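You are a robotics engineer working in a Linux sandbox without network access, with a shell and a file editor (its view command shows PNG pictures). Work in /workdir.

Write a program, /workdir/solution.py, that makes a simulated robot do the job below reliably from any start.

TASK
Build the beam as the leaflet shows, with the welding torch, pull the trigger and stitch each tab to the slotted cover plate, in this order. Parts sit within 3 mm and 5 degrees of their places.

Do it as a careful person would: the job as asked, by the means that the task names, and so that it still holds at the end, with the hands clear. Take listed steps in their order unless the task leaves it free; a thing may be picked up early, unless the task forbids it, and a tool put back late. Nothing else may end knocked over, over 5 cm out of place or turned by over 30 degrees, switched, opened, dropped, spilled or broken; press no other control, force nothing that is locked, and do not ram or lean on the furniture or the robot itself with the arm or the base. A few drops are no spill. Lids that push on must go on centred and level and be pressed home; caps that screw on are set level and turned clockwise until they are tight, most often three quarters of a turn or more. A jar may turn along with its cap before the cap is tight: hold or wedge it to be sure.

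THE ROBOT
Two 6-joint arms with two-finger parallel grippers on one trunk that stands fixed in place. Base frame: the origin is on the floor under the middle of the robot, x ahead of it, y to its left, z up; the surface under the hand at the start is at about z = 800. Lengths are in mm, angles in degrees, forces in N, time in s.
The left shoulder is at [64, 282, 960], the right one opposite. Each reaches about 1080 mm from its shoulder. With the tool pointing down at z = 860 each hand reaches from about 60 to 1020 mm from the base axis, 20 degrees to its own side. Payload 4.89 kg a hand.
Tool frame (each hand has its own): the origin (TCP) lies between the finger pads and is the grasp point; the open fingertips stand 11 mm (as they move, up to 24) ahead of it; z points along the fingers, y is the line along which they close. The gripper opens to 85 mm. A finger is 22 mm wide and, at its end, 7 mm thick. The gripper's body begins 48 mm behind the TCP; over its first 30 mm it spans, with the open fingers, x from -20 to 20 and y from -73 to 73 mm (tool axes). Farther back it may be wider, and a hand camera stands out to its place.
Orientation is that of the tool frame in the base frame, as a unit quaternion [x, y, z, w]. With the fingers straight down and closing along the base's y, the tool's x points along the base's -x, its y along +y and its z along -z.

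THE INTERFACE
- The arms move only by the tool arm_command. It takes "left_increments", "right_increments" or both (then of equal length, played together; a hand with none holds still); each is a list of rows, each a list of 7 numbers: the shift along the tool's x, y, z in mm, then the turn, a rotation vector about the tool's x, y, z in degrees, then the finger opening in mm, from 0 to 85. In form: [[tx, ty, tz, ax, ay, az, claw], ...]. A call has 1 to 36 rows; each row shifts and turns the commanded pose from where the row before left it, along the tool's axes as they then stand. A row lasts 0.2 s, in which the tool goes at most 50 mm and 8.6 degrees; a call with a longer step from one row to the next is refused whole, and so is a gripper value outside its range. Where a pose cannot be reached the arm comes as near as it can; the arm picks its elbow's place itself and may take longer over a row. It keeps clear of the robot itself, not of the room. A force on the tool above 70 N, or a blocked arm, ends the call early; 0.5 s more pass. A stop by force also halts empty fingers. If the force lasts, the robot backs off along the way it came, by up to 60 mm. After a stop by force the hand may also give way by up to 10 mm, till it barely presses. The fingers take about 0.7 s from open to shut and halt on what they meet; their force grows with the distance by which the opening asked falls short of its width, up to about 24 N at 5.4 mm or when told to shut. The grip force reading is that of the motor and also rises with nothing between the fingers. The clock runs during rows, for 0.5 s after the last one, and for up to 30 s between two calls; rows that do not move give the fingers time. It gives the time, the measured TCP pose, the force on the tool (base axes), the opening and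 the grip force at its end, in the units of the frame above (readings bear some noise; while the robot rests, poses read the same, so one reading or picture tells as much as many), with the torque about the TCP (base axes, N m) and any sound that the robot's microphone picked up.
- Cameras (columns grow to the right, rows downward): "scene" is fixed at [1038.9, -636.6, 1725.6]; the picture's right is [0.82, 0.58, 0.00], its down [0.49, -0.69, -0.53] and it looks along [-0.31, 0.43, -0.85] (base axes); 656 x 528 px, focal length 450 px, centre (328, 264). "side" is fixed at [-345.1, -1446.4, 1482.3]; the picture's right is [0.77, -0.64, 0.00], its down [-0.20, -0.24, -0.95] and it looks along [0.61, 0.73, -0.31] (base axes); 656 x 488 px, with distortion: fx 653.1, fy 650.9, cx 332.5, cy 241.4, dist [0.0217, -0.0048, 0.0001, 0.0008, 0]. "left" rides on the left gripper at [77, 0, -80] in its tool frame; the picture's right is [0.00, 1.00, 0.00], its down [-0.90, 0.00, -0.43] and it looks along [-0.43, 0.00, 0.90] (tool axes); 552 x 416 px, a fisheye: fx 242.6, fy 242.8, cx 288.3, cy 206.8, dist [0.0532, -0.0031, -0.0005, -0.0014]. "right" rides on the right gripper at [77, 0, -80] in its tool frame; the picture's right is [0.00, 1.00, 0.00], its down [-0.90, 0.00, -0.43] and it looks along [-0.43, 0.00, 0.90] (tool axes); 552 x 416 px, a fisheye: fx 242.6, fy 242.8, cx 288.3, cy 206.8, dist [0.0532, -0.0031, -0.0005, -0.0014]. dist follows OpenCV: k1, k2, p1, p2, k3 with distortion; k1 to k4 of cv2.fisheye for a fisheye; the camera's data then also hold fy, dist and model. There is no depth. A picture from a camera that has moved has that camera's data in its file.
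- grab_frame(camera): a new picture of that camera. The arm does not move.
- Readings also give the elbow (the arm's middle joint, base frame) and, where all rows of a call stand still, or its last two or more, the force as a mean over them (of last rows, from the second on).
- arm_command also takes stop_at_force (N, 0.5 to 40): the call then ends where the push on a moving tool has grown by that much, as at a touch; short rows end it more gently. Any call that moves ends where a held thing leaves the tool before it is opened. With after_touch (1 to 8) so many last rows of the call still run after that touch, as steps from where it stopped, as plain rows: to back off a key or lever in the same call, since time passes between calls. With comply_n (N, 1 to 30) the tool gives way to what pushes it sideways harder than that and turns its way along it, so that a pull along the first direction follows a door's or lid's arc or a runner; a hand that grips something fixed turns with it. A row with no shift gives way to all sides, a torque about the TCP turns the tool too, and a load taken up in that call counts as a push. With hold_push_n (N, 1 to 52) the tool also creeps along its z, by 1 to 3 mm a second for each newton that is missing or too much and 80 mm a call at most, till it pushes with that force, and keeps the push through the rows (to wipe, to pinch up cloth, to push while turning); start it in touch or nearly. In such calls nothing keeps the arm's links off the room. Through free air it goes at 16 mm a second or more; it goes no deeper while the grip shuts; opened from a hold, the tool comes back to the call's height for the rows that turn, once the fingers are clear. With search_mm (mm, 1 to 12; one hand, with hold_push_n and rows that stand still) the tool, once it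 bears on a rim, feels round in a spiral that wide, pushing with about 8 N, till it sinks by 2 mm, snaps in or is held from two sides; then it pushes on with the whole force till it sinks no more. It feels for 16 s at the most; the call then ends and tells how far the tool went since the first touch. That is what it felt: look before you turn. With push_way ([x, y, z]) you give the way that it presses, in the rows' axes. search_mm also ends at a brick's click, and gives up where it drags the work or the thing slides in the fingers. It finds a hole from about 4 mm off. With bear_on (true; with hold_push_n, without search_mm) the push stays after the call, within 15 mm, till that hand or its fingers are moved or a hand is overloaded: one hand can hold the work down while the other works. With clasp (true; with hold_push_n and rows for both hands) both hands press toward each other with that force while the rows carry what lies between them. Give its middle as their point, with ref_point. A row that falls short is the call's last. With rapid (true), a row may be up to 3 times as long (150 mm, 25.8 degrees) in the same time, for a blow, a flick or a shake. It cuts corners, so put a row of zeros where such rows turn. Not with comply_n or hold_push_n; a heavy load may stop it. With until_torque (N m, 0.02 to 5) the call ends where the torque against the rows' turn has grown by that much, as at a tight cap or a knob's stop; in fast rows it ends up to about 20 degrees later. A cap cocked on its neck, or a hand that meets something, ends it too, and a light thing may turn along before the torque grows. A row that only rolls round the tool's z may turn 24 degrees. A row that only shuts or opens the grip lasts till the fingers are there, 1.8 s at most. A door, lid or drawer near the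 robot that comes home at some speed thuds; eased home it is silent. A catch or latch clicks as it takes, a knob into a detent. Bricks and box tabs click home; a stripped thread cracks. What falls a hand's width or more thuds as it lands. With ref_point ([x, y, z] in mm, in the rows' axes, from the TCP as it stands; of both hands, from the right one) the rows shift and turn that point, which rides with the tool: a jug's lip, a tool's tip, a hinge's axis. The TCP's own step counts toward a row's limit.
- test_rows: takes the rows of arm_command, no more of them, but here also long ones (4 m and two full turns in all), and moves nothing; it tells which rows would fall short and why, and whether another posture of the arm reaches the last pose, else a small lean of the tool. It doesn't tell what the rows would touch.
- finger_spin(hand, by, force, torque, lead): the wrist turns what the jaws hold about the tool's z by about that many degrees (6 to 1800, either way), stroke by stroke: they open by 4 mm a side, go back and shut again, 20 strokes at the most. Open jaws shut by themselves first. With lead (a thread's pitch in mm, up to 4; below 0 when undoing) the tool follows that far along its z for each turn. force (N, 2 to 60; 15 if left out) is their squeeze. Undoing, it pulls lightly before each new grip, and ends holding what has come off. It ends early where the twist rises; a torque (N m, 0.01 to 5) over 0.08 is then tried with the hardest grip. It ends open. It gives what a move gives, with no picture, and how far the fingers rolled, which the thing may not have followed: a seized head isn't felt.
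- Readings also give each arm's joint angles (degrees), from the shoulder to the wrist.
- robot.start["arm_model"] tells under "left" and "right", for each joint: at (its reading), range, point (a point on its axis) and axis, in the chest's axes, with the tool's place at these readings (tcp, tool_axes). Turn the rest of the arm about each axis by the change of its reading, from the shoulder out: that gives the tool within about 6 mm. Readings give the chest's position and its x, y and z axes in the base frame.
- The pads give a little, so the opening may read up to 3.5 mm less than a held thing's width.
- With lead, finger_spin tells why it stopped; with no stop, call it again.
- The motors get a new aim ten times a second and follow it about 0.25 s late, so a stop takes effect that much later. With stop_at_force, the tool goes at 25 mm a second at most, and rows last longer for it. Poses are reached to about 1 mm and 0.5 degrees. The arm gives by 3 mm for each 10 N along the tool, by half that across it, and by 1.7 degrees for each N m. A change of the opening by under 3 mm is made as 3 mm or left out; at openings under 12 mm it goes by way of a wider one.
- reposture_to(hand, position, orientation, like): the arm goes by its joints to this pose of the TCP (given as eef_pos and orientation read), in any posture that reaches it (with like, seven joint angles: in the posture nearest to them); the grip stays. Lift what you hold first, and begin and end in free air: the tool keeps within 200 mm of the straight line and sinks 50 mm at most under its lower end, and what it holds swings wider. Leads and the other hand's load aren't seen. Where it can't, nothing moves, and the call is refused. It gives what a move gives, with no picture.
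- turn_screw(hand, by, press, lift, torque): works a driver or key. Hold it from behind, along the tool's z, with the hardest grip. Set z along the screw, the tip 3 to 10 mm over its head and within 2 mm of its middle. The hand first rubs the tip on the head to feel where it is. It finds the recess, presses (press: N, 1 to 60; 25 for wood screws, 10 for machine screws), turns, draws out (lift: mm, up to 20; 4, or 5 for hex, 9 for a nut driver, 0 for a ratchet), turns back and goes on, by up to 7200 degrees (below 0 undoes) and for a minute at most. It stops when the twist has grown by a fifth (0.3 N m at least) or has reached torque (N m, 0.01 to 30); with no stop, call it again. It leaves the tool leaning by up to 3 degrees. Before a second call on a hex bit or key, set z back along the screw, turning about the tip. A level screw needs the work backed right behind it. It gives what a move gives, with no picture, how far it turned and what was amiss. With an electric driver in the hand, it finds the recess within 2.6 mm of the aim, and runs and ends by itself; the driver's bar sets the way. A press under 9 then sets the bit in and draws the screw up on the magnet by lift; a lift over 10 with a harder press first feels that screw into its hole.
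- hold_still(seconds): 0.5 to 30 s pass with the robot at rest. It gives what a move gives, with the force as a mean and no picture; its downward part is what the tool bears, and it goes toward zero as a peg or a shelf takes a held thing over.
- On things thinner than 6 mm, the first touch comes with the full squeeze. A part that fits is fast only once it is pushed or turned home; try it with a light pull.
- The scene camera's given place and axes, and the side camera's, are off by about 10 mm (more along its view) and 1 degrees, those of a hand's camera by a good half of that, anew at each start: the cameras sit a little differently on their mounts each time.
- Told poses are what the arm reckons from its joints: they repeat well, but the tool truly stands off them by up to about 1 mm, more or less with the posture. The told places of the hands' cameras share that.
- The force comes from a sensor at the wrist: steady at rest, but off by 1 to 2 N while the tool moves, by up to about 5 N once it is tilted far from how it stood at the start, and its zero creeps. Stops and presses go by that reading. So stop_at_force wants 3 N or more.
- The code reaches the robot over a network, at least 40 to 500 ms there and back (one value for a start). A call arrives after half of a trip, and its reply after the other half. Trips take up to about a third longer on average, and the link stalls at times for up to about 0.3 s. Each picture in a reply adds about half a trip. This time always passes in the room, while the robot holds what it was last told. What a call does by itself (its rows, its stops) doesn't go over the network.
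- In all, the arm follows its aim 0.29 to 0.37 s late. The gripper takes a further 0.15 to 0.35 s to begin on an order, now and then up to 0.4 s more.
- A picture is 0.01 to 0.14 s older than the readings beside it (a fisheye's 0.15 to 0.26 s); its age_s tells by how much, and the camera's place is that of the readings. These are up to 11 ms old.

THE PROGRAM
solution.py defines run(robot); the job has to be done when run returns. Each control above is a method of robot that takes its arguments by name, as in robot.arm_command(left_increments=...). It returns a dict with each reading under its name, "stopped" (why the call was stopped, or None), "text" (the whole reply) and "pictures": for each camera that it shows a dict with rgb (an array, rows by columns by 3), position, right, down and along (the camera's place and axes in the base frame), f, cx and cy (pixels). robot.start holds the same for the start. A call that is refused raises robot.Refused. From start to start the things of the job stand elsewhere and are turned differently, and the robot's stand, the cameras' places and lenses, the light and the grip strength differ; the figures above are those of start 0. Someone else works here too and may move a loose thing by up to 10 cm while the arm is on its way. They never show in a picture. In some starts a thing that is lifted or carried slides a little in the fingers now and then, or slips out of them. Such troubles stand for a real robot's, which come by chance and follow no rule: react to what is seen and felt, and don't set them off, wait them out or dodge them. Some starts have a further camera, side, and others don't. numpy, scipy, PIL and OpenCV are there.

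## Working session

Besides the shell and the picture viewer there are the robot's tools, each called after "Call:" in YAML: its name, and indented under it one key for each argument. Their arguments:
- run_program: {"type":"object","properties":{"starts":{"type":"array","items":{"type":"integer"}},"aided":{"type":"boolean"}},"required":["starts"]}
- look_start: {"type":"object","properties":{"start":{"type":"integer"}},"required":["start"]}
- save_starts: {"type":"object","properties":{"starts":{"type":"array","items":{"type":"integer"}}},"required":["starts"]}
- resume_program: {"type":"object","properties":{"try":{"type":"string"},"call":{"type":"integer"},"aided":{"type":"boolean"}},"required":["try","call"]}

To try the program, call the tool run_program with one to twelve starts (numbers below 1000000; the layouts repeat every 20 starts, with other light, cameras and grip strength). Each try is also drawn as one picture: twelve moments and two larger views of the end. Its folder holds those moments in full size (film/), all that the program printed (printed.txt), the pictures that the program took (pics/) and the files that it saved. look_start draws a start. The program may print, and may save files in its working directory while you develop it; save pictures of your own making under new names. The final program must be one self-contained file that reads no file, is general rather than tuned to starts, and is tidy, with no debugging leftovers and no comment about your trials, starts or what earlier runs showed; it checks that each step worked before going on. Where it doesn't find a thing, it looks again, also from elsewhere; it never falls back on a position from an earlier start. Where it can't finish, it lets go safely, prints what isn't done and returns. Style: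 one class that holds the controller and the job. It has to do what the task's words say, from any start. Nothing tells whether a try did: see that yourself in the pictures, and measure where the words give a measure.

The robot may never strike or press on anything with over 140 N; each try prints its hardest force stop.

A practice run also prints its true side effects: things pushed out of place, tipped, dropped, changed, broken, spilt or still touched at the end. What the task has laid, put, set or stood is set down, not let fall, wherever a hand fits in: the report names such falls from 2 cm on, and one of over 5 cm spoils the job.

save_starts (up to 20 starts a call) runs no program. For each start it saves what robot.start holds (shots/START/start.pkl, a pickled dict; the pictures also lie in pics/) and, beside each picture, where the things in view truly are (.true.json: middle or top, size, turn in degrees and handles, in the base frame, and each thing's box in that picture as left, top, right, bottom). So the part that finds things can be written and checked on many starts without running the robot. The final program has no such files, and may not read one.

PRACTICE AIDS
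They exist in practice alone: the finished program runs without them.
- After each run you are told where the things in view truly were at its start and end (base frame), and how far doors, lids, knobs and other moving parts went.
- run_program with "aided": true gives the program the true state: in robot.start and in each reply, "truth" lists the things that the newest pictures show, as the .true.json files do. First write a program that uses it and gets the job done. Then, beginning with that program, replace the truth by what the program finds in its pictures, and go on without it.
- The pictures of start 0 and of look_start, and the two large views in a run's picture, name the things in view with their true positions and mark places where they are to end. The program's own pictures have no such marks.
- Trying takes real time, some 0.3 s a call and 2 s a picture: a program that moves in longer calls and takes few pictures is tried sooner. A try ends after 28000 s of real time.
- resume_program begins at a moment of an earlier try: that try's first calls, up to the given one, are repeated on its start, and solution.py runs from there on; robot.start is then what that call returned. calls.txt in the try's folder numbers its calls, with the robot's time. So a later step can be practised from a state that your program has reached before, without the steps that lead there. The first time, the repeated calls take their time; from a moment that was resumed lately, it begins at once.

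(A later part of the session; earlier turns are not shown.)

View /workdir/pics/b.png

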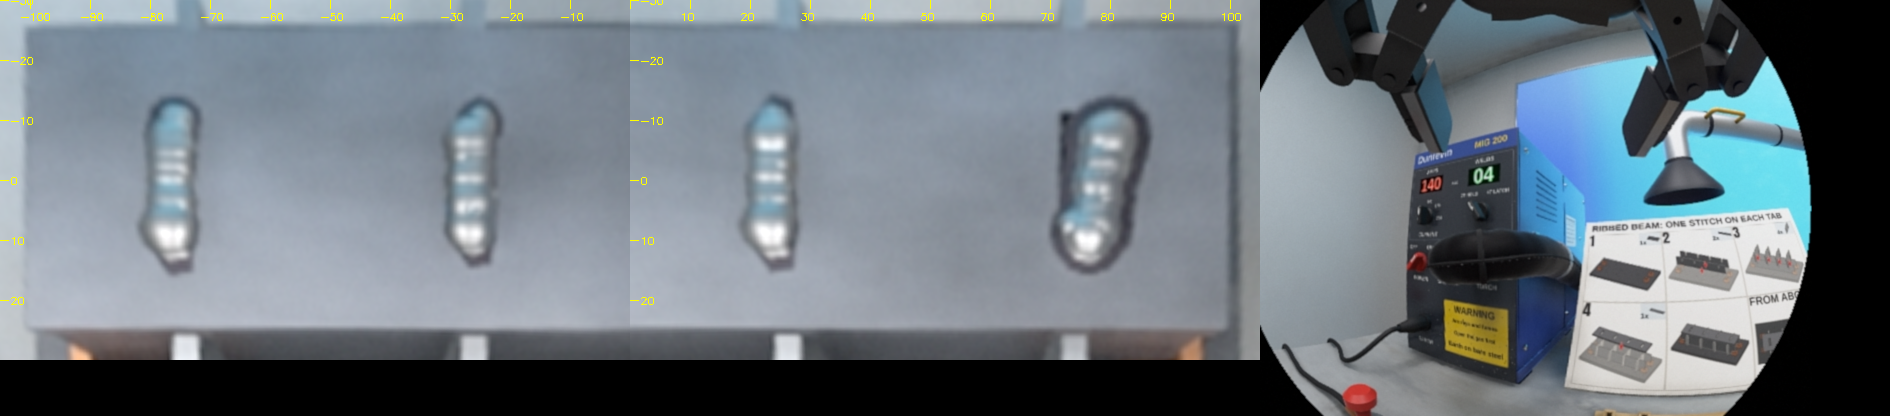

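```bash
cd /workdir; ls; ls src dev; wc -l src/*.py; cat dev/bd.py; ls runs | tail -8
```

```text
__pycache__
dev
pics
runs
shots
solution.py
src
start0
dev:
base.py
bd.py
beads.py
crop.py
dbg.py
e1.py
e10.py
e11.py
e12.py
e13.py
e14.py
e15.py
e16.py
e17.py
e18.py
e19.py
e2.py
e20.py
e21.py
e22.py
e23.py
e24.py
e25.py
e26.py
e3.py
e4.py
e5.py
e6.py
e7.py
e8.py
e9.py
glow.py
k1.py
k2.py
k3.py
k4.py
k5.py
kin.py
m004left.pkl
mk.sh
off.py
r1.py
r2.py
r3.py
r4.py
r5.py
show.py
t1.py
t10.py
t11.py
t12.py
t13.py
t14.py
t15.py
t16.py
t17.py
t18.py
t2.py
t3.py
t4.py
t5.py
t6.py
t7.py
t8.py
t9.py
torchfit.pkl
tx.py
vis.py

src:
p0_head.py
p1_move.py
p2_see.py
p3_find.py
p4_build.py
p5_torch.py
p6_weld.py
  155 src/p0_head.py
  142 src/p1_move.py
  198 src/p2_see.py
  137 src/p3_find.py
  164 src/p4_build.py
  133 src/p5_torch.py
  110 src/p6_weld.py
 1039 total
from off import *
run=sys.argv[1]; ns=[int(a) for a in sys.argv[2:]]
ims=[]
for n in ns[:2]:
    j,v=V(run,n); ims.append(rect(j,v,j.jig,(-105,0) if n==ns[0] else (0,105),(-30,30),6,57))
if len(ns)>2:
    j,v=V(run,ns[2]); ims.append(np.ascontiguousarray(v.raw[::-1,::-1]))
grid(ims,3,'a.png')
035_start6
036_start6
037_start6
038_start6
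039_start2
040_start2
041_start2
042_start2
```

```bash
cd /workdir; cat src/p0_head.py src/p1_move.py
```

```text
"""Builds the tab-and-slot beam in its jig, then stitches each tab to the cover plate with the welding torch.

Everything is measured with the hand cameras by fitting edge models of the things to their pictures.
Poses are 4 x 4 matrices; lengths are in mm, angles in degrees.
"""
from types import SimpleNamespace

import cv2
import numpy as np
from scipy.optimize import least_squares
from scipy.spatial.transform import Rotation


def vec(*values):
    return np.array(values, float)


def unit(v):
    return v / (np.linalg.norm(v, axis=-1, keepdims=True) + 1e-12)


def pose(x=0., y=0., z=0., rx=0., ry=0., rz=0.):
    """A shift and a rotation vector as a pose."""
    T = np.eye(4)
    T[:3, :3] = Rotation.from_rotvec([rx, ry, rz], degrees=True).as_matrix()
    T[:3, 3] = x, y, z
    return T


def parts_of(T):
    """The six numbers that give this pose."""
    return np.r_[T[:3, 3], Rotation.from_matrix(T[:3, :3]).as_rotvec(degrees=True)]


def inv(T):
    return np.linalg.inv(T)


def apply(T, points):
    return np.asarray(points, float) @ T[:3, :3].T + T[:3, 3]


def placed(T, position):
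    """The orientation of T at another position."""
    T = T.copy()
    T[:3, 3] = position
    return T


def heading(T):
    return np.degrees(np.arctan2(T[1, 0], T[0, 0]))


def spread(**spans):
    """A grid of changes of pose; each of x, y, z, rx, ry, rz that is named takes (farthest, step)."""
    axes = [np.arange(-far, far + step / 2, step)
            for far, step in (spans.get(name, (0, 1)) for name in ('x', 'y', 'z', 'rx', 'ry', 'rz'))]
    return np.stack(np.meshgrid(*axes), -1).reshape(-1, 6)


def solid(boxes, step=5.):
    """A model made of boxes (x0, x1, y0, y1, z0, z1), with points along the outer edges of their union."""
    boxes = np.sort(np.array(boxes, float).reshape(-1, 3, 2), axis=2)
    points, ways, outward = [], [], []
    for box in boxes:
        for k in range(3):
            i, j = (k + 1) % 3, (k + 2) % 3
            count = max(1, round(np.ptp(box[k]) / step))
            for side_i in (0, 1):
                for side_j in (0, 1):
                    p, out = np.zeros((count, 3)), np.zeros((count, 3))
                    p[:, k] = box[k, 0] + (np.arange(count) + .5) / count * np.ptp(box[k])
                    p[:, i], p[:, j] = box[i, side_i], box[j, side_j]
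                    out[:, i], out[:, j] = 2 * side_i - 1, 2 * side_j - 1
                    beside = [p + .05 * out * (1 - 2 * np.eye(3)[flip]) for flip in (i, j, k)]
                    covered = np.array([((q[:, None] > boxes[..., 0]) & (q[:, None] < boxes[..., 1])).all(2).any(1)
                                        for q in beside]).any(0)
                    points += list(p[~covered])
                    outward += list(out[~covered])
                    ways += [np.eye(3)[k]] * int((~covered).sum())
    return SimpleNamespace(boxes=boxes, points=np.array(points), ways=np.array(ways), outward=np.array(outward),
                           flanks=None)


def lathed(flanks, rings, core, step=3.):
    """A model that is round about x, from its flanks (x0, radius0, x1, radius1), edges (x, radius) and core box."""
    turn = np.radians(np.arange(0, 360, 12))
    circle = np.stack([0 * turn, np.cos(turn), np.sin(turn)], 1)
    outward = np.concatenate([circle] * len(rings))
    points = np.concatenate([vec(x, 0, 0) + radius * circle for x, radius in rings])
    samples = [(x0 + k * (x1 - x0), r0 + k * (r1 - r0), (r1 - r0) / (x1 - x0)) for x0, r0, x1, r1 in flanks
               for k in np.arange(.5 * step, x1 - x0, step) / (x1 - x0)]
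    return SimpleNamespace(boxes=vec(*core).reshape(1, 3, 2), points=points, ways=np.cross(vec(1, 0, 0), outward),
                           outward=outward, flanks=np.array(samples))


def comb(length, gaps, width):
    """The stretches of a length that remain between gaps of this width."""
    cuts = [-length / 2] + [g + s * width / 2 for g in gaps for s in (-1, 1)] + [length / 2]
    return list(zip(cuts[::2], cuts[1::2]))


# Each thing's x runs along its length, and its origin is in the middle of its underside.
TABLE_Z = 800.
STATIONS = (-75., -25., 25., 75.)
RAIL = solid([(-100, 100, -2, 2, 0, 20)] + [(a, b, -2, 2, 20, 38.6) for a, b in comb(200, STATIONS, 4.8)]
             + [(a, b, -2, 2, 38.6, 40) for a, b in comb(200, STATIONS, 7)], 4)
RIB = solid([(-35, 35, -2, 2, 20, 40), (-10, 10, -2, 2, 40, 43.6), (-9, 9, -1.1, 1.1, 43.6, 45)]
            + [(a, b, -2, 2, 0, 20) for a, b in comb(70, (-20, 20), 4.8)], 3)
COVER = solid([(-100, 100, s * 10.85, s * 25, 0, 5) for s in (-1, 1)]
              + [(a, b, -10.85, 10.85, 0, 5) for a, b in comb(200, STATIONS, 5.7)], 2.5)
JIG = solid([(-120, 120, -60, 60, 0, 12)]
            + [(e * 88, e * 100.7, y + s * 2.7, y + s * 8, 12, 26) for e in (-1, 1) for y in (-20, 20) for s in (-1, 1)]
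            + [(e * 100.7, e * 105.7, y - 8, y + 8, 12, 26) for e in (-1, 1) for y in (-20, 20)], 4)
RAIL_HOLDERS, RIB_HOLDERS = (72, 112), (-81, -27, 27, 81)
BOARD = solid([(-115, 115, -130, 130, 0, 9)] + [(-104, 104, y - 6.5, y + 6.5, 9, 18) for y in RAIL_HOLDERS]
              + [(x - 6.5, x + 6.5, -37, 41, 9, 18) for x in RIB_HOLDERS], 7)

HERE = np.eye(4)

# The torch's x runs along its handle, and its y points to the trigger. The nozzle's origin is the wire's tip.
HANDLE = lathed([(-54, 15.3, -42, 17.4), (9, 16.5, 21, 16.2), (21, 16.2, 45, 18), (45, 18, 65, 17.6),
                 (65, 17.6, 79, 14.8), (83, 15, 89, 15)], [(81.5, 14.7), (91.5, 13.7)], (-58, 92, -11, 11, -11, 11))
TRIGGER = solid([(26.2, 61.4, 19.8, 25.8, -5, 5)], 3)
NOZZLE = lathed([(-89, 10.5, -77, 12), (-64, 13.7, -54, 13.6), (-49, 11.4, -33, 11), (-33, 11, -15, 9.1)],
                [(-92.8, 8.4), (-72.8, 12.3), (-13, 8.6)], (-92, -14, -5, 5, -5, 5), 2)
TIP = pose(317.8, 91.5, 0, rz=38)
TORCH = [(HANDLE, HERE), (TRIGGER, HERE), (NOZZLE, TIP)]
LYING = pose(z=16.3, ry=.55)
NECK = TIP @ pose(-104)
CARRY_GRIP = pose(-7, 0, 8.5, ry=-15) @ pose(rx=180)
NECK_GRIP = NECK @ pose(ry=-10) @ pose(z=5, rx=180)
TRIGGER_GRIP = pose(38, 2, -23, rx=180)

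NOZZLE_SCREEN = vec(-100, -11, -12, 12, -12, 12, -13, 1, -1.2, 1.2, -1.2, 1.2).reshape(2, 3, 2)
COVER_TOP = 57.
STITCH = 17.5
WELDING = vec(15, 55, 22)  # the torch's yaw, pitch and roll
BEAD = vec(-8, 8, -16, 16, 57.5, 58).reshape(1, 3, 2)

DOWN = np.diag([-1., 1., -1., 1.])
CAMERA_AT = vec(77, 0, -80)
CAMERA_ALONG = vec(-.43, 0, .903)
CAMERA_OFFSET = vec(0, -35.1, -105.3)  # CAMERA_AT along the camera's own axes
WRIST = vec(-45, 100, -45, 45, -300, -65).reshape(1, 3, 2)
CARRY_Z = 925.
FEELING = ((0, 0), (.8, 0), (-.8, 0), (0, 1), (0, -1), (1.6, 0), (-1.6, 0), (1, 1), (-1, -1), (1, -1), (-1, 1))
HANDS = ('left', 'right')


class Trouble(Exception):
    """A step did not work."""


class BeamJob:
    """The controller and the job."""

    def __init__(self, robot):
        self.robot = robot
        self.last = robot.start
        self.aim = {hand: self.measured(hand) for hand in HANDS}
        self.opening = {hand: min(85., self.width(hand)) for hand in HANDS}
        self.axis = {hand: vec(*robot.start['arm_model'][hand]['point'][0][:2]) for hand in HANDS}
        self.mount = {hand: HERE for hand in (*HANDS, None)}
        self.jig = self.board = self.torch = self.torch_home = self.in_left = None
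        self.open_tabs, self.struck = sorted(STATIONS, reverse=True), set()
        self.parts = (
            [SimpleNamespace(name='rail', model=RAIL, home=pose(0, y, 9), place=pose(0, at, 12), thick=4,
                             grip=46, entry=14) for y, at in zip(RAIL_HOLDERS, (-20, 20))]
            + [SimpleNamespace(name='rib', model=RIB, home=pose(x, 2, 9, rz=90), place=pose(at, 0, 12, rz=90),
                               thick=4, grip=46, entry=40) for x, at in zip(RIB_HOLDERS, STATIONS)]
            + [SimpleNamespace(name='cover plate', model=COVER, home=pose(0, -94, 25), place=pose(0, 0, 52),
                               thick=50, grip=13, entry=5)])
        for part in self.parts:
            part.state = 'waiting'

    # ------------------------------------------------------------------ moving

    def measured(self, hand):
        T = np.eye(4)
        T[:3, :3] = Rotation.from_quat(self.last[hand + '_orientation']).as_matrix()
        return placed(T, self.last[hand + '_eef_pos'])

    def width(self, hand):
        return self.last[hand + '_grip_width']

    def move(self, goals, step=35., turn=8., rest=0, about=None, **options):
        """Takes each hand straight to its goal; about is a point that rides along and goes straight instead.

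        Returns why the move stopped early, or None.
        """
        starts = {hand: self.aim[hand] for hand in goals}
        count = 1
        for hand, goal in goals.items():
            change = parts_of(inv(starts[hand]) @ goal)
            angle, arm = np.linalg.norm(change[3:]), 0 if about is None else np.linalg.norm(about - goal[:3, 3])
            length = max(np.linalg.norm(change[:3]), np.radians(angle) * arm)
            count = max(count, int(np.ceil(max(length / step, angle / turn))))
        paths, rows = {}, {}
        for hand, goal in goals.items():
            start = starts[hand]
            pivot = vec(0, 0, 0) if about is None else apply(inv(start), about)
            change = parts_of(pose(*-pivot) @ inv(start) @ goal @ pose(*pivot))
            paths[hand] = [start @ pose(*pivot) @ pose(*change * min(1, k / count)) @ pose(*-pivot)
                           for k in range(count + rest + 1)]
            rows[hand] = [[*map(float, parts_of(inv(a) @ b)), float(self.opening[hand])]
                          for a, b in zip(paths[hand], paths[hand][1:])]
        lags = {hand: starts[hand][:3, 3] - self.measured(hand)[:3, 3] for hand in goals}
        for first in range(0, count + rest, 36):
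            self.last = self.robot.arm_command(
                **{hand + '_increments': rows[hand][first:first + 36] for hand in goals}, **options)
            if self.last['stopped']:
                break
        stopped = self.last['stopped']
        for hand, goal in goals.items():
            here, start = self.measured(hand), starts[hand]
            if not stopped:
                self.aim[hand] = goal
            elif 'on the row' in stopped:
                way = goal[:3, 3] - start[:3, 3]
                done = (here[:3, 3] + lags[hand] - start[:3, 3]) @ way / max(way @ way, 1e-6)
                self.aim[hand] = start @ pose(*parts_of(inv(start) @ goal) * np.clip(done, 0, 1))
            else:
                self.aim[hand] = here
        if not stopped and any(np.linalg.norm(goal[:3, 3] - self.measured(hand)[:3, 3]) > 20
                               for hand, goal in goals.items()):
            self.move_back(starts)
            raise Trouble('a pose is out of reach')
        return stopped

    def move_back(self, starts):
        """Draws commanded poses that have run beyond an arm's reach back to where the arm is."""
        rows = {}
        for hand in starts:
            start = self.aim[hand]
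            change = parts_of(inv(start) @ self.measured(hand))
            path = [start @ pose(*change * k / 18) for k in range(19)]
            rows[hand + '_increments'] = [[*map(float, parts_of(inv(a) @ b)), float(self.opening[hand])]
                                          for a, b in zip(path, path[1:])]
            self.aim[hand] = path[-1]
        self.last = self.robot.arm_command(**rows)

    def go(self, hand, goal, opening=None, **options):
        if opening is not None:
            self.opening[hand] = opening
        return self.move({hand: goal}, **options)

    def shifted(self, hand, goal):
        """The pose to command so that the measured pose becomes goal, given how the arm lags its aim now."""
        here, aim = self.measured(hand), self.aim[hand]
        return placed(goal @ inv(here) @ aim, aim[:3, 3] + goal[:3, 3] - here[:3, 3])

    def settle(self, hand, goal):
        """Brings the measured pose onto goal as closely as the arm allows."""
        for _ in range(4):
            error = parts_of(inv(self.measured(hand)) @ goal)
            if np.linalg.norm(error[:3]) < .2 and np.linalg.norm(error[3:]) < .1:
                return
            if self.go(hand, self.shifted(hand, goal), step=15, rest=2):
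                return

    def grip(self, hand, opening):
        self.go(hand, self.aim[hand], opening, rest=5)
        return self.width(hand)

    def rise(self, hand, height, step=20):
        if self.aim[hand][2, 3] < height - 1:
            return self.go(hand, placed(self.aim[hand], [*self.aim[hand][:2, 3], height]), step=step)

    def overreach(self, hand, goal):
        """By how much the wrist would lie beyond its comfortable reach."""
        wrist = apply(goal, vec(0, 0, -242))
        return np.linalg.norm(wrist[:2] - self.axis[hand]) - np.sqrt(810 ** 2 - (wrist[2] - 960) ** 2) - 105

    def reachable(self, hand, goal):
        """The goal, drawn in toward the arm as far as its reach demands."""
        inward = unit(self.axis[hand] - apply(goal, vec(0, 0, -242))[:2])
        return pose(*inward * max(0., self.overreach(hand, goal) + 10)) @ goal

    def park(self, hand):
        side = np.sign(self.axis[hand][1])
        goal = pose(400, side * 400, 1060) @ DOWN
        if not np.allclose(self.aim[hand], goal):
            self.rise(hand, 960)
            self.go(hand, goal, step=45)

    def picture(self, hand):
        return self.view_of(self.robot.grab_frame(camera=hand)['pictures'][hand], hand)

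    def look_from(self, hand, goal, opening=None):
        self.go(hand, self.reachable(hand, goal), opening, step=45, rest=2)
        return self.picture(hand)

    def look_at(self, hand, target, distance, yaw=0., tilt=0., opening=None):
        turned = pose(rz=yaw) @ pose(ry=tilt) @ DOWN
        goal = placed(turned, target - turned[:3, :3] @ (CAMERA_AT + distance * CAMERA_ALONG))
        return self.look_from(hand, goal, opening)
```

```bash
cd /workdir; cat src/p2_see.py src/p3_find.py
```

```text
    # ------------------------------------------------------------------ seeing

    def view_of(self, picture, hand=None):
        """A picture with its camera's told pose and, for a hand camera, the outline of the gripper before it."""
        told = np.eye(4)
        told[:3] = np.array([picture[key] for key in ('right', 'down', 'along', 'position')], float).T
        left, _, right = np.linalg.svd(told[:3, :3])
        told[:3, :3] = left @ right
        rgb = np.asarray(picture['rgb'], np.float32)
        view = SimpleNamespace(hand=hand, told=told, rgb=rgb / max(np.percentile(rgb, 85), 30.),
                               focal=vec(picture['f'], picture.get('fy', picture['f'])),
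                               centre=vec(picture['cx'], picture['cy']), dist=picture.get('dist'),
                               fisheye=picture.get('model') == 'fisheye', tool=None, screens=[])
        if hand:
            view.tool = self.measured(hand)
            told[:3, 3] = view.tool[:3, 3] + told[:3, :3] @ CAMERA_OFFSET
            view.screens = [(self.gripper_boxes(self.width(h)), self.measured(h)) for h in HANDS]
            view.screens += [(WRIST, self.measured(h)) for h in HANDS if h != hand]
        return view

    @staticmethod
    def gripper_boxes(opening):
        half, tip = opening / 2, 25 - 13 * (opening / 85) ** 2
        boxes = [(-24, 24, -48, 48, -120, -45)]
        for s in (-1, 1):
            boxes += [(-13, 13, s * (half - .5), s * (half + 11), tip - 42, tip + 2),
                      (-15, 15, s * (half + 2), s * (half + 20), tip - 45, tip - 12),
                      (-21, 21, s * max(half - 22, 3), s * (half + 42), -75, tip - 38)]
        return np.sort(np.array(boxes, float).reshape(-1, 3, 2), axis=2)

    def camera(self, view):
        return view.told @ self.mount[view.hand] if view.hand else view.told

    def project(self, view, points, camera=None):
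        """Pixels of base-frame points."""
        camera = self.camera(view) if camera is None else camera
        p = (points - camera[:3, 3]) @ camera[:3, :3]
        if not view.fisheye:
            return view.centre + view.focal * p[..., :2] / np.maximum(p[..., 2:], 1e-6)
        r = np.hypot(p[..., 0], p[..., 1]) + 1e-9
        angle = np.arctan2(r, p[..., 2])
        bent = angle * (1 + angle ** 2 * np.polyval(view.dist[3::-1], np.minimum(angle, 1.4) ** 2))
        return view.centre + view.focal * p[..., :2] * (bent / r)[..., None]

    @staticmethod
    def in_picture(view, pixels, margin=5):
        height, width = view.rgb.shape[:2]
        inside = ((pixels > margin) & (pixels < vec(width, height) - 1 - margin)).all(-1)
        if view.fisheye:
            inside &= np.linalg.norm(pixels - view.centre, axis=-1) < .5 * width - 4 - margin
        return inside

    def in_sight(self, view, points, screens=()):
        """Which points are in the picture and hidden by none of the (boxes, pose) screens."""
        clear = self.in_picture(view, self.project(view, points))
        for boxes, T in [*view.screens, *screens]:
            back = inv(T)
            eye = apply(back, self.camera(view)[:3, 3])
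            rays = apply(back, points) - eye
            rays = np.where(np.abs(rays) < 1e-9, 1e-9, rays)
            hits = (boxes[None] - eye[:, None]) / rays[:, None, :, None]
            enter, leave = hits.min(3).max(2), hits.max(3).min(2)
            clear &= ~((enter < leave) & (enter < 1) & (leave > 0)).any(1)
        return clear

    @staticmethod
    def round_edges(model, eye):
        """The near halves of a lathed model's rings, and its silhouette, as seen from eye."""
        near = (unit(eye - model.points) * model.outward).sum(1) > .2
        edges = [(model.points[near], model.ways[near], model.outward[near])]
        x, radius, slope = model.flanks.T[..., None]
        axis, toward = vec(1, 0, 0), unit(eye * (0, 1, 1))
        lean = np.clip((radius + slope * (eye[0] - x)) / np.hypot(eye[1], eye[2]), -1, 1)
        for side in (-1, 1):
            out = lean * toward + side * np.sqrt(1 - lean ** 2) * np.cross(axis, toward)
            edges.append((x * axis + radius * out, axis + slope * out, out))
        return [np.concatenate(column) for column in zip(*edges)]

    def outline(self, view, things, T, screens=()):
        """Points and directions, in the frame T, of the edges that this view shows of the (model, pose) things."""
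        screens = [*screens, *[(model.boxes, T @ at) for model, at in things]]
        points, ways = [], []
        for model, at in things:
            p, way, out = model.points, model.ways, model.outward
            if model.flanks is not None:
                p, way, out = self.round_edges(model, apply(inv(T @ at), self.camera(view)[:3, 3]))
            shown = self.in_sight(view, apply(T @ at, p + .05 * out), screens)
            points.append(apply(at, p[shown]))
            ways.append(way[shown] @ at[:3, :3].T)
        return np.concatenate(points), np.concatenate(ways)

    def across(self, view, points, ways, T):
        """Pixels of edge points, and the direction across each edge in the picture."""
        pixels = self.project(view, apply(T, points))
        along = unit(self.project(view, apply(T, points + .5 * ways)) - pixels)
        return pixels, along[:, ::-1] * (1, -1)

    @staticmethod
    def sample(image, pixels):
        pixels = pixels.astype(np.float32)
        return cv2.remap(image, pixels[..., 0], pixels[..., 1], cv2.INTER_LINEAR, borderMode=cv2.BORDER_REPLICATE)

    def nearest_edges(self, view, pixels, normals, reach):
        """How far along its normal the picture's edge lies from each pixel, and how strong it is."""
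        steps = np.arange(-reach - 1.5, reach + 1.6, .5)
        lines = pixels[:, None] + steps[:, None] * normals[:, None]
        along = (normals[:, ::-1] * (-1, 1))[:, None]
        profile = np.mean([self.sample(view.rgb, lines + k * along) for k in (-2, -1, 0, 1, 2)], axis=0)
        slope = np.linalg.norm(profile[:, 3:] - profile[:, :-3], axis=2)
        before, here, after = slope[:, :-2], slope[:, 1:-1], slope[:, 2:]
        steps = -reach - .25 + .5 * np.arange(here.shape[1])
        merit = np.where((here >= before) & (here > after), np.sqrt(here) * np.exp(-(steps / reach) ** 2), 0)
        best = np.arange(len(pixels)), merit.argmax(1)
        bend = np.minimum(before[best] - 2 * here[best] + after[best], -1e-6)
        offset = steps[best[1]] + .25 * np.clip((before[best] - after[best]) / bend, -1, 1)
        return offset, np.where(merit[best] > 0, here[best], 0)

    def fit(self, views, things, T, slack, reaches=(5, 3, 2, 2), screens=(), calibrate=False):
        """Refines the pose T of rigidly joined things; slack tells how far each of its six numbers may give.

        With calibrate, the mount of the views' camera is refined too. Returns the pose and the share of the
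        expected edges that the pictures confirm.
        """
        slack = vec(*slack, *([8, 8, 8, 1, 1, 1] if calibrate else [0] * 6))
        free, change, hand = slack > 0, np.zeros(12), views[0].hand
        start, mount = T, self.mount[hand]
        share = 0.
        for reach in reaches:
            matches = []
            for view in views:
                points, ways = self.outline(view, things, T, screens)
                if len(points):
                    pixels, normals = self.across(view, points, ways, T)
                    offset, strength = self.nearest_edges(view, pixels, normals, reach)
                    matches.append((view, points, normals, (pixels * normals).sum(1) + offset,
                                    np.clip((strength - .025) / .08, 0, 1)))
            if not matches:
                return T, 0.

            def misses(x):
                change[free] = x
                moved, mounted = start @ pose(*change[:6]), mount @ pose(*change[6:])
                return np.concatenate([
                    (self.project(v, apply(moved, p), v.told @ mounted if calibrate else None) * n).sum(1) - edge
                    for v, p, n, edge, _ in matches])

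            weight = np.concatenate([m[4] for m in matches])
            x = change[free].copy()
            for _ in range(4):
                miss = misses(x)
                slopes = np.array([(misses(x + .01 * e) - miss) / .01 for e in np.eye(len(x))]).T
                trust = weight / (1 + (miss / (.3 * reach)) ** 2) ** 2
                stiffness = np.diag(2 / slack[free] ** 2)
                x = x - np.linalg.solve(slopes.T @ (trust[:, None] * slopes) + stiffness,
                                        slopes.T @ (trust * miss) + stiffness @ x)
            share = float(np.mean((np.abs(misses(x)) < 1) & (weight > .15)))
            T = start @ pose(*change[:6])
            if calibrate:
                self.mount[hand] = mount @ pose(*change[6:])
        return T, share

    def ranked(self, views, things, T, changes, blur=1., screens=(), count=1):
        """Of the poses T @ change, so many distinct ones whose edges lie best on those of the pictures."""
        changes = np.asarray(changes, float)
        poses = np.tile(HERE, (len(changes), 1, 1))
        poses[:, :3, :3] = Rotation.from_rotvec(changes[:, 3:], degrees=True).as_matrix()
        poses[:, :3, 3] = changes[:, :3]
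        poses, score, marks = T @ poses, np.zeros(len(changes)), [np.zeros((len(changes), 1, 2))]
        for view in views:
            points, ways = self.outline(view, things, T, screens)
            if not len(points):
                continue
            keep = np.linspace(0, len(points) - 1, min(len(points), 300)).astype(int)
            points, normals = points[keep], self.across(view, points[keep], ways[keep], T)[1]
            soft = cv2.GaussianBlur(view.rgb, (0, 0), blur)
            pixels = self.project(view, points @ poses[:, :3, :3].transpose(0, 2, 1) + poses[:, None, :3, 3])
            step = self.sample(soft, pixels + blur * normals) - self.sample(soft, pixels - blur * normals)
            score += (np.tanh(np.linalg.norm(step, axis=2) / .2) * self.in_picture(view, pixels)).sum(1)
            marks.append(pixels[:, ::10])
        marks, best = np.concatenate(marks, 1), []
        while len(best) < count and score.max() >= 0:
            best.append(poses[score.argmax()])
            score[np.linalg.norm(marks - marks[score.argmax()], axis=2).max(1) < 5 * blur] = -1
        return best

    def best_of(self, *arguments):
        return self.ranked(*arguments)[0]

    def lock_on(self, views, things, T, changes, blur, slack):
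        """Fits things from the pose T and then from the likeliest changes of it, till a fit is convincing."""
        best = self.fit(views, things, T, slack, (5, 4, 3, 2, 2))
        if best[1] < .85:
            for start in self.ranked(views, things, T, changes, blur, count=30):
                best = max(best, self.fit(views, things, start, slack, (5, 4, 3, 2, 2)), key=lambda fit: fit[1])
                if best[1] > .85:
                    break
        return best[0]

    # ------------------------------------------------------------------ finding

    def candidates(self, view, probes, height, centre, radius, yaws, count=5):
        """Likely poses on the table of a thing whose plan view shows each probe's cue (cue, x, y, length, width)."""
        cell = 2.5
        ticks = np.arange(-radius, radius + cell, cell)
        plan = np.stack([*np.meshgrid(ticks, ticks), np.full((len(ticks),) * 2, height)], -1)
        found = []
        for yaw in yaws:
            T = pose(centre[0], centre[1], TABLE_Z, rz=yaw)
            pixels = self.project(view, apply(T, plan))
            photo = cv2.GaussianBlur(self.sample(view.rgb, pixels), (0, 0), .7)
            eye = apply(inv(T), self.camera(view)[:3, 3])
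            steep = np.linalg.norm(plan - eye, axis=2) < 2.3 * eye[2]
            inside = (self.in_picture(view, pixels) & steep).astype(np.float32)
            tint = photo / (photo.sum(2, keepdims=True) + .15)
            tint /= np.median(tint[inside > 0], axis=0) if inside.any() else 1
            cues = {'dark': lambda: np.clip((.65 - photo.max(2)) / .3, 0, 1),
                    'red': lambda: np.clip((tint[..., 0] - tint[..., 1:].max(2) - .15) / .5, 0, 1),
                    'blue': lambda: np.clip((tint[..., 2] - tint[..., :2].max(2) - .1) / .35, 0, 1),
                    'end': lambda: np.tanh(np.linalg.norm(cv2.Sobel(photo, -1, 1, 0), axis=2) / .7),
                    'side': lambda: np.tanh(np.linalg.norm(cv2.Sobel(photo, -1, 0, 1), axis=2) / .7)}
            cues = {name: cues[name]() * inside for name in {probe[0] for probe in probes}}
            score = 0
            for name, x, y, length, width in probes:
                mean = cv2.blur(cues[name], (max(1, round(length / cell)), max(1, round(width / cell))))
                mean = cv2.warpAffine(mean, np.float32([[1, 0, -x / cell], [0, 1, -y / cell]]), mean.shape[::-1])
                score = score + np.sqrt(np.maximum(mean, 0))
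            peaks = np.argwhere(score == cv2.dilate(score, np.ones((9, 9), np.uint8)))
            for row, column in sorted(peaks, key=lambda p: -score[p[0], p[1]])[:3]:
                found.append((score[row, column], T @ pose(ticks[column], ticks[row])))
        best = []
        for _, T in sorted(found, key=lambda f: -f[0]):
            if len(best) < count and all(np.linalg.norm(T[:3, 3] - B[:3, 3]) > 15 or T[:3, 0] @ B[:3, 0] < .97
                                         for B in best):
                best.append(T)
        return best

    @staticmethod
    def rectangle(length, width):
        """Probes for the four sides of a rectangle."""
        return ([('side', x * length / 4, y * width / 2, length / 2, 4) for x in (-1, 1) for y in (-1, 1)]
                + [('end', x * length / 2, 0, 4, width) for x in (-1, 1)])

    def track(self, view, things, T, far=0., screens=()):
        """Fits things that stand on the table near the pose T, first trying shifts of up to far."""
        if far:
            T = self.best_of([view], things, T, spread(x=(far, 2.5), y=(far, 2.5), rz=(3, 1.5)), 1.5, screens)
        return self.fit([view], things, T, (10, 10, 0, 0, 0, 5), (4, 3, 2, 2), screens)

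    def things_of(self, what):
        """The (model, pose) things that make up the jig, the board or the lying torch as they are now."""
        if what == 'jig':
            return [(JIG, HERE)] + [(part.model, part.place) for part in self.parts if part.state == 'placed']
        if what == 'board':
            return [(BOARD, HERE)] + [(part.model, part.home) for part in self.parts if part.state == 'waiting']
        return [(model, LYING @ at) for model, at in TORCH]

    def spot(self, view, what):
        """Searches all of this view for the jig, the board or the torch. False if it is not there."""
        flips, height = [HERE], 10
        if what == 'jig':
            probes, yaws = self.rectangle(240, 120), np.arange(0, 180, 4)
            probes += [('dark', x, 0, 100, 100) for x in (-55, 55)] + [('red', x, 0, 25, 60) for x in (-97, 97)]
        elif what == 'board':
            probes, yaws, flips = self.rectangle(230, 260), np.arange(-90, 90, 4), [HERE, pose(rz=180)]
        else:
            probes = [('dark', -20, 0, 60, 24), ('dark', 45, 0, 60, 24), ('red', 44, 23, 32, 5), ('blue', 87, 0, 8, 24)]
            yaws, height = np.arange(0, 360, 4), 20
        best, merit = None, .55
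        for rank, T in enumerate(self.candidates(view, probes, height, view.tool[:2, 3], 420, yaws, 3)):
            for flip in flips:
                fitted, share = self.track(view, self.things_of(what), T @ flip, 7.5)
                if share - .1 * rank > merit:
                    best, merit = fitted, share - .1 * rank
        self.note('spot', what, merit)
        if best is not None:
            setattr(self, what, best @ pose(rz=180) if what == 'jig' and best[1, 0] < 0 else best)
        return best is not None

    def find(self, hand, what):
        """Looks for the jig, the board or the torch from high above, from one place after another."""
        known = getattr(self, what)
        first = vec(650, {'jig': -100, 'board': 170, 'torch': -350}[what]) if known is None else known[:2, 3]
        farthest = (800 if first[1] < -200 else 720, 280)
        self.rise(hand, 960)
        for offset in ((0, 0), (-70, -90), (-70, 90), (90, 0), (-160, 0)):
            if self.spot(self.look_from(hand, pose(*np.minimum(first + offset, farthest), 1100) @ DOWN), what):
                return
        raise Trouble(f'the {what} was not found')

    def refresh(self, view, what, screens=()):
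        """Measures the jig, the board or the torch anew in a close view; False if it is not about where it was."""
        for far in (0, 12.5):
            T, share = self.track(view, self.things_of(what), getattr(self, what), far, screens)
            self.note('refresh', what, parts_of(inv(getattr(self, what)) @ T)[[0, 1, 5]], share)
            if share > .62:
                setattr(self, what, T)
                return True
        return False

    def calibrate(self, hand):
        """Finds how the hand's camera truly sits on its mount, from several views of the empty jig."""
        jig = [(JIG, HERE)]
        changes = spread(x=(15, 3), y=(15, 3), z=(8, 8), rz=(1.5, 1.5))
        corners = JIG.points[::20]
        for attempt in range(3):
            self.mount[hand] = HERE
            if attempt or self.jig is None:
                self.find(hand, 'jig')
            seen = []
            for yaw, tilt, along, distance in ((0, 0, 0, 210), (-90, 0, 30, 190), (0, 0, 90, 165), (0, -25, 0, 210),
                                               (0, 0, -90, 165), (80, 0, -30, 190)):
                view = self.look_at(hand, apply(self.jig, vec(along, 0, 12)), distance, yaw, tilt, 85)
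                T = self.best_of([view], jig, self.jig, changes, 2)
                T, share = self.fit([view], jig, T, (10, 10, 10, 1, 1, 2))
                if share > .5:
                    seen.append((view, T))
            if len(seen) < 5:
                continue

            def misses(x):
                return np.concatenate([
                    self.project(v, apply(self.jig @ pose(x[6], x[7], rz=x[8]), corners), v.told @ pose(*x[:6]))
                    - self.project(v, apply(T, corners)) for v, T in seen]).ravel()

            x = least_squares(misses, np.zeros(9), loss='soft_l1').x
            self.mount[hand], T = pose(*x[:6]), self.jig @ pose(x[6], x[7], rz=x[8])
            views = [view for view, _ in seen]
            for _ in range(2):
                T = self.fit(views, jig, T, (10, 10, .3, 0, 0, 2), (3, 2, 2), calibrate=True)[0]
            singles = [self.fit([view], jig, T, (5, 5, 0, 0, 0, 2), (3, 2)) for view in views]
            if all(share > .6 and np.linalg.norm(single[:3, 3] - T[:3, 3]) < 1.2 for single, share in singles):
                self.jig = placed(T, [*T[:2, 3], TABLE_Z])
                return
        raise Trouble(f'the {hand} camera could not be calibrated')
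```

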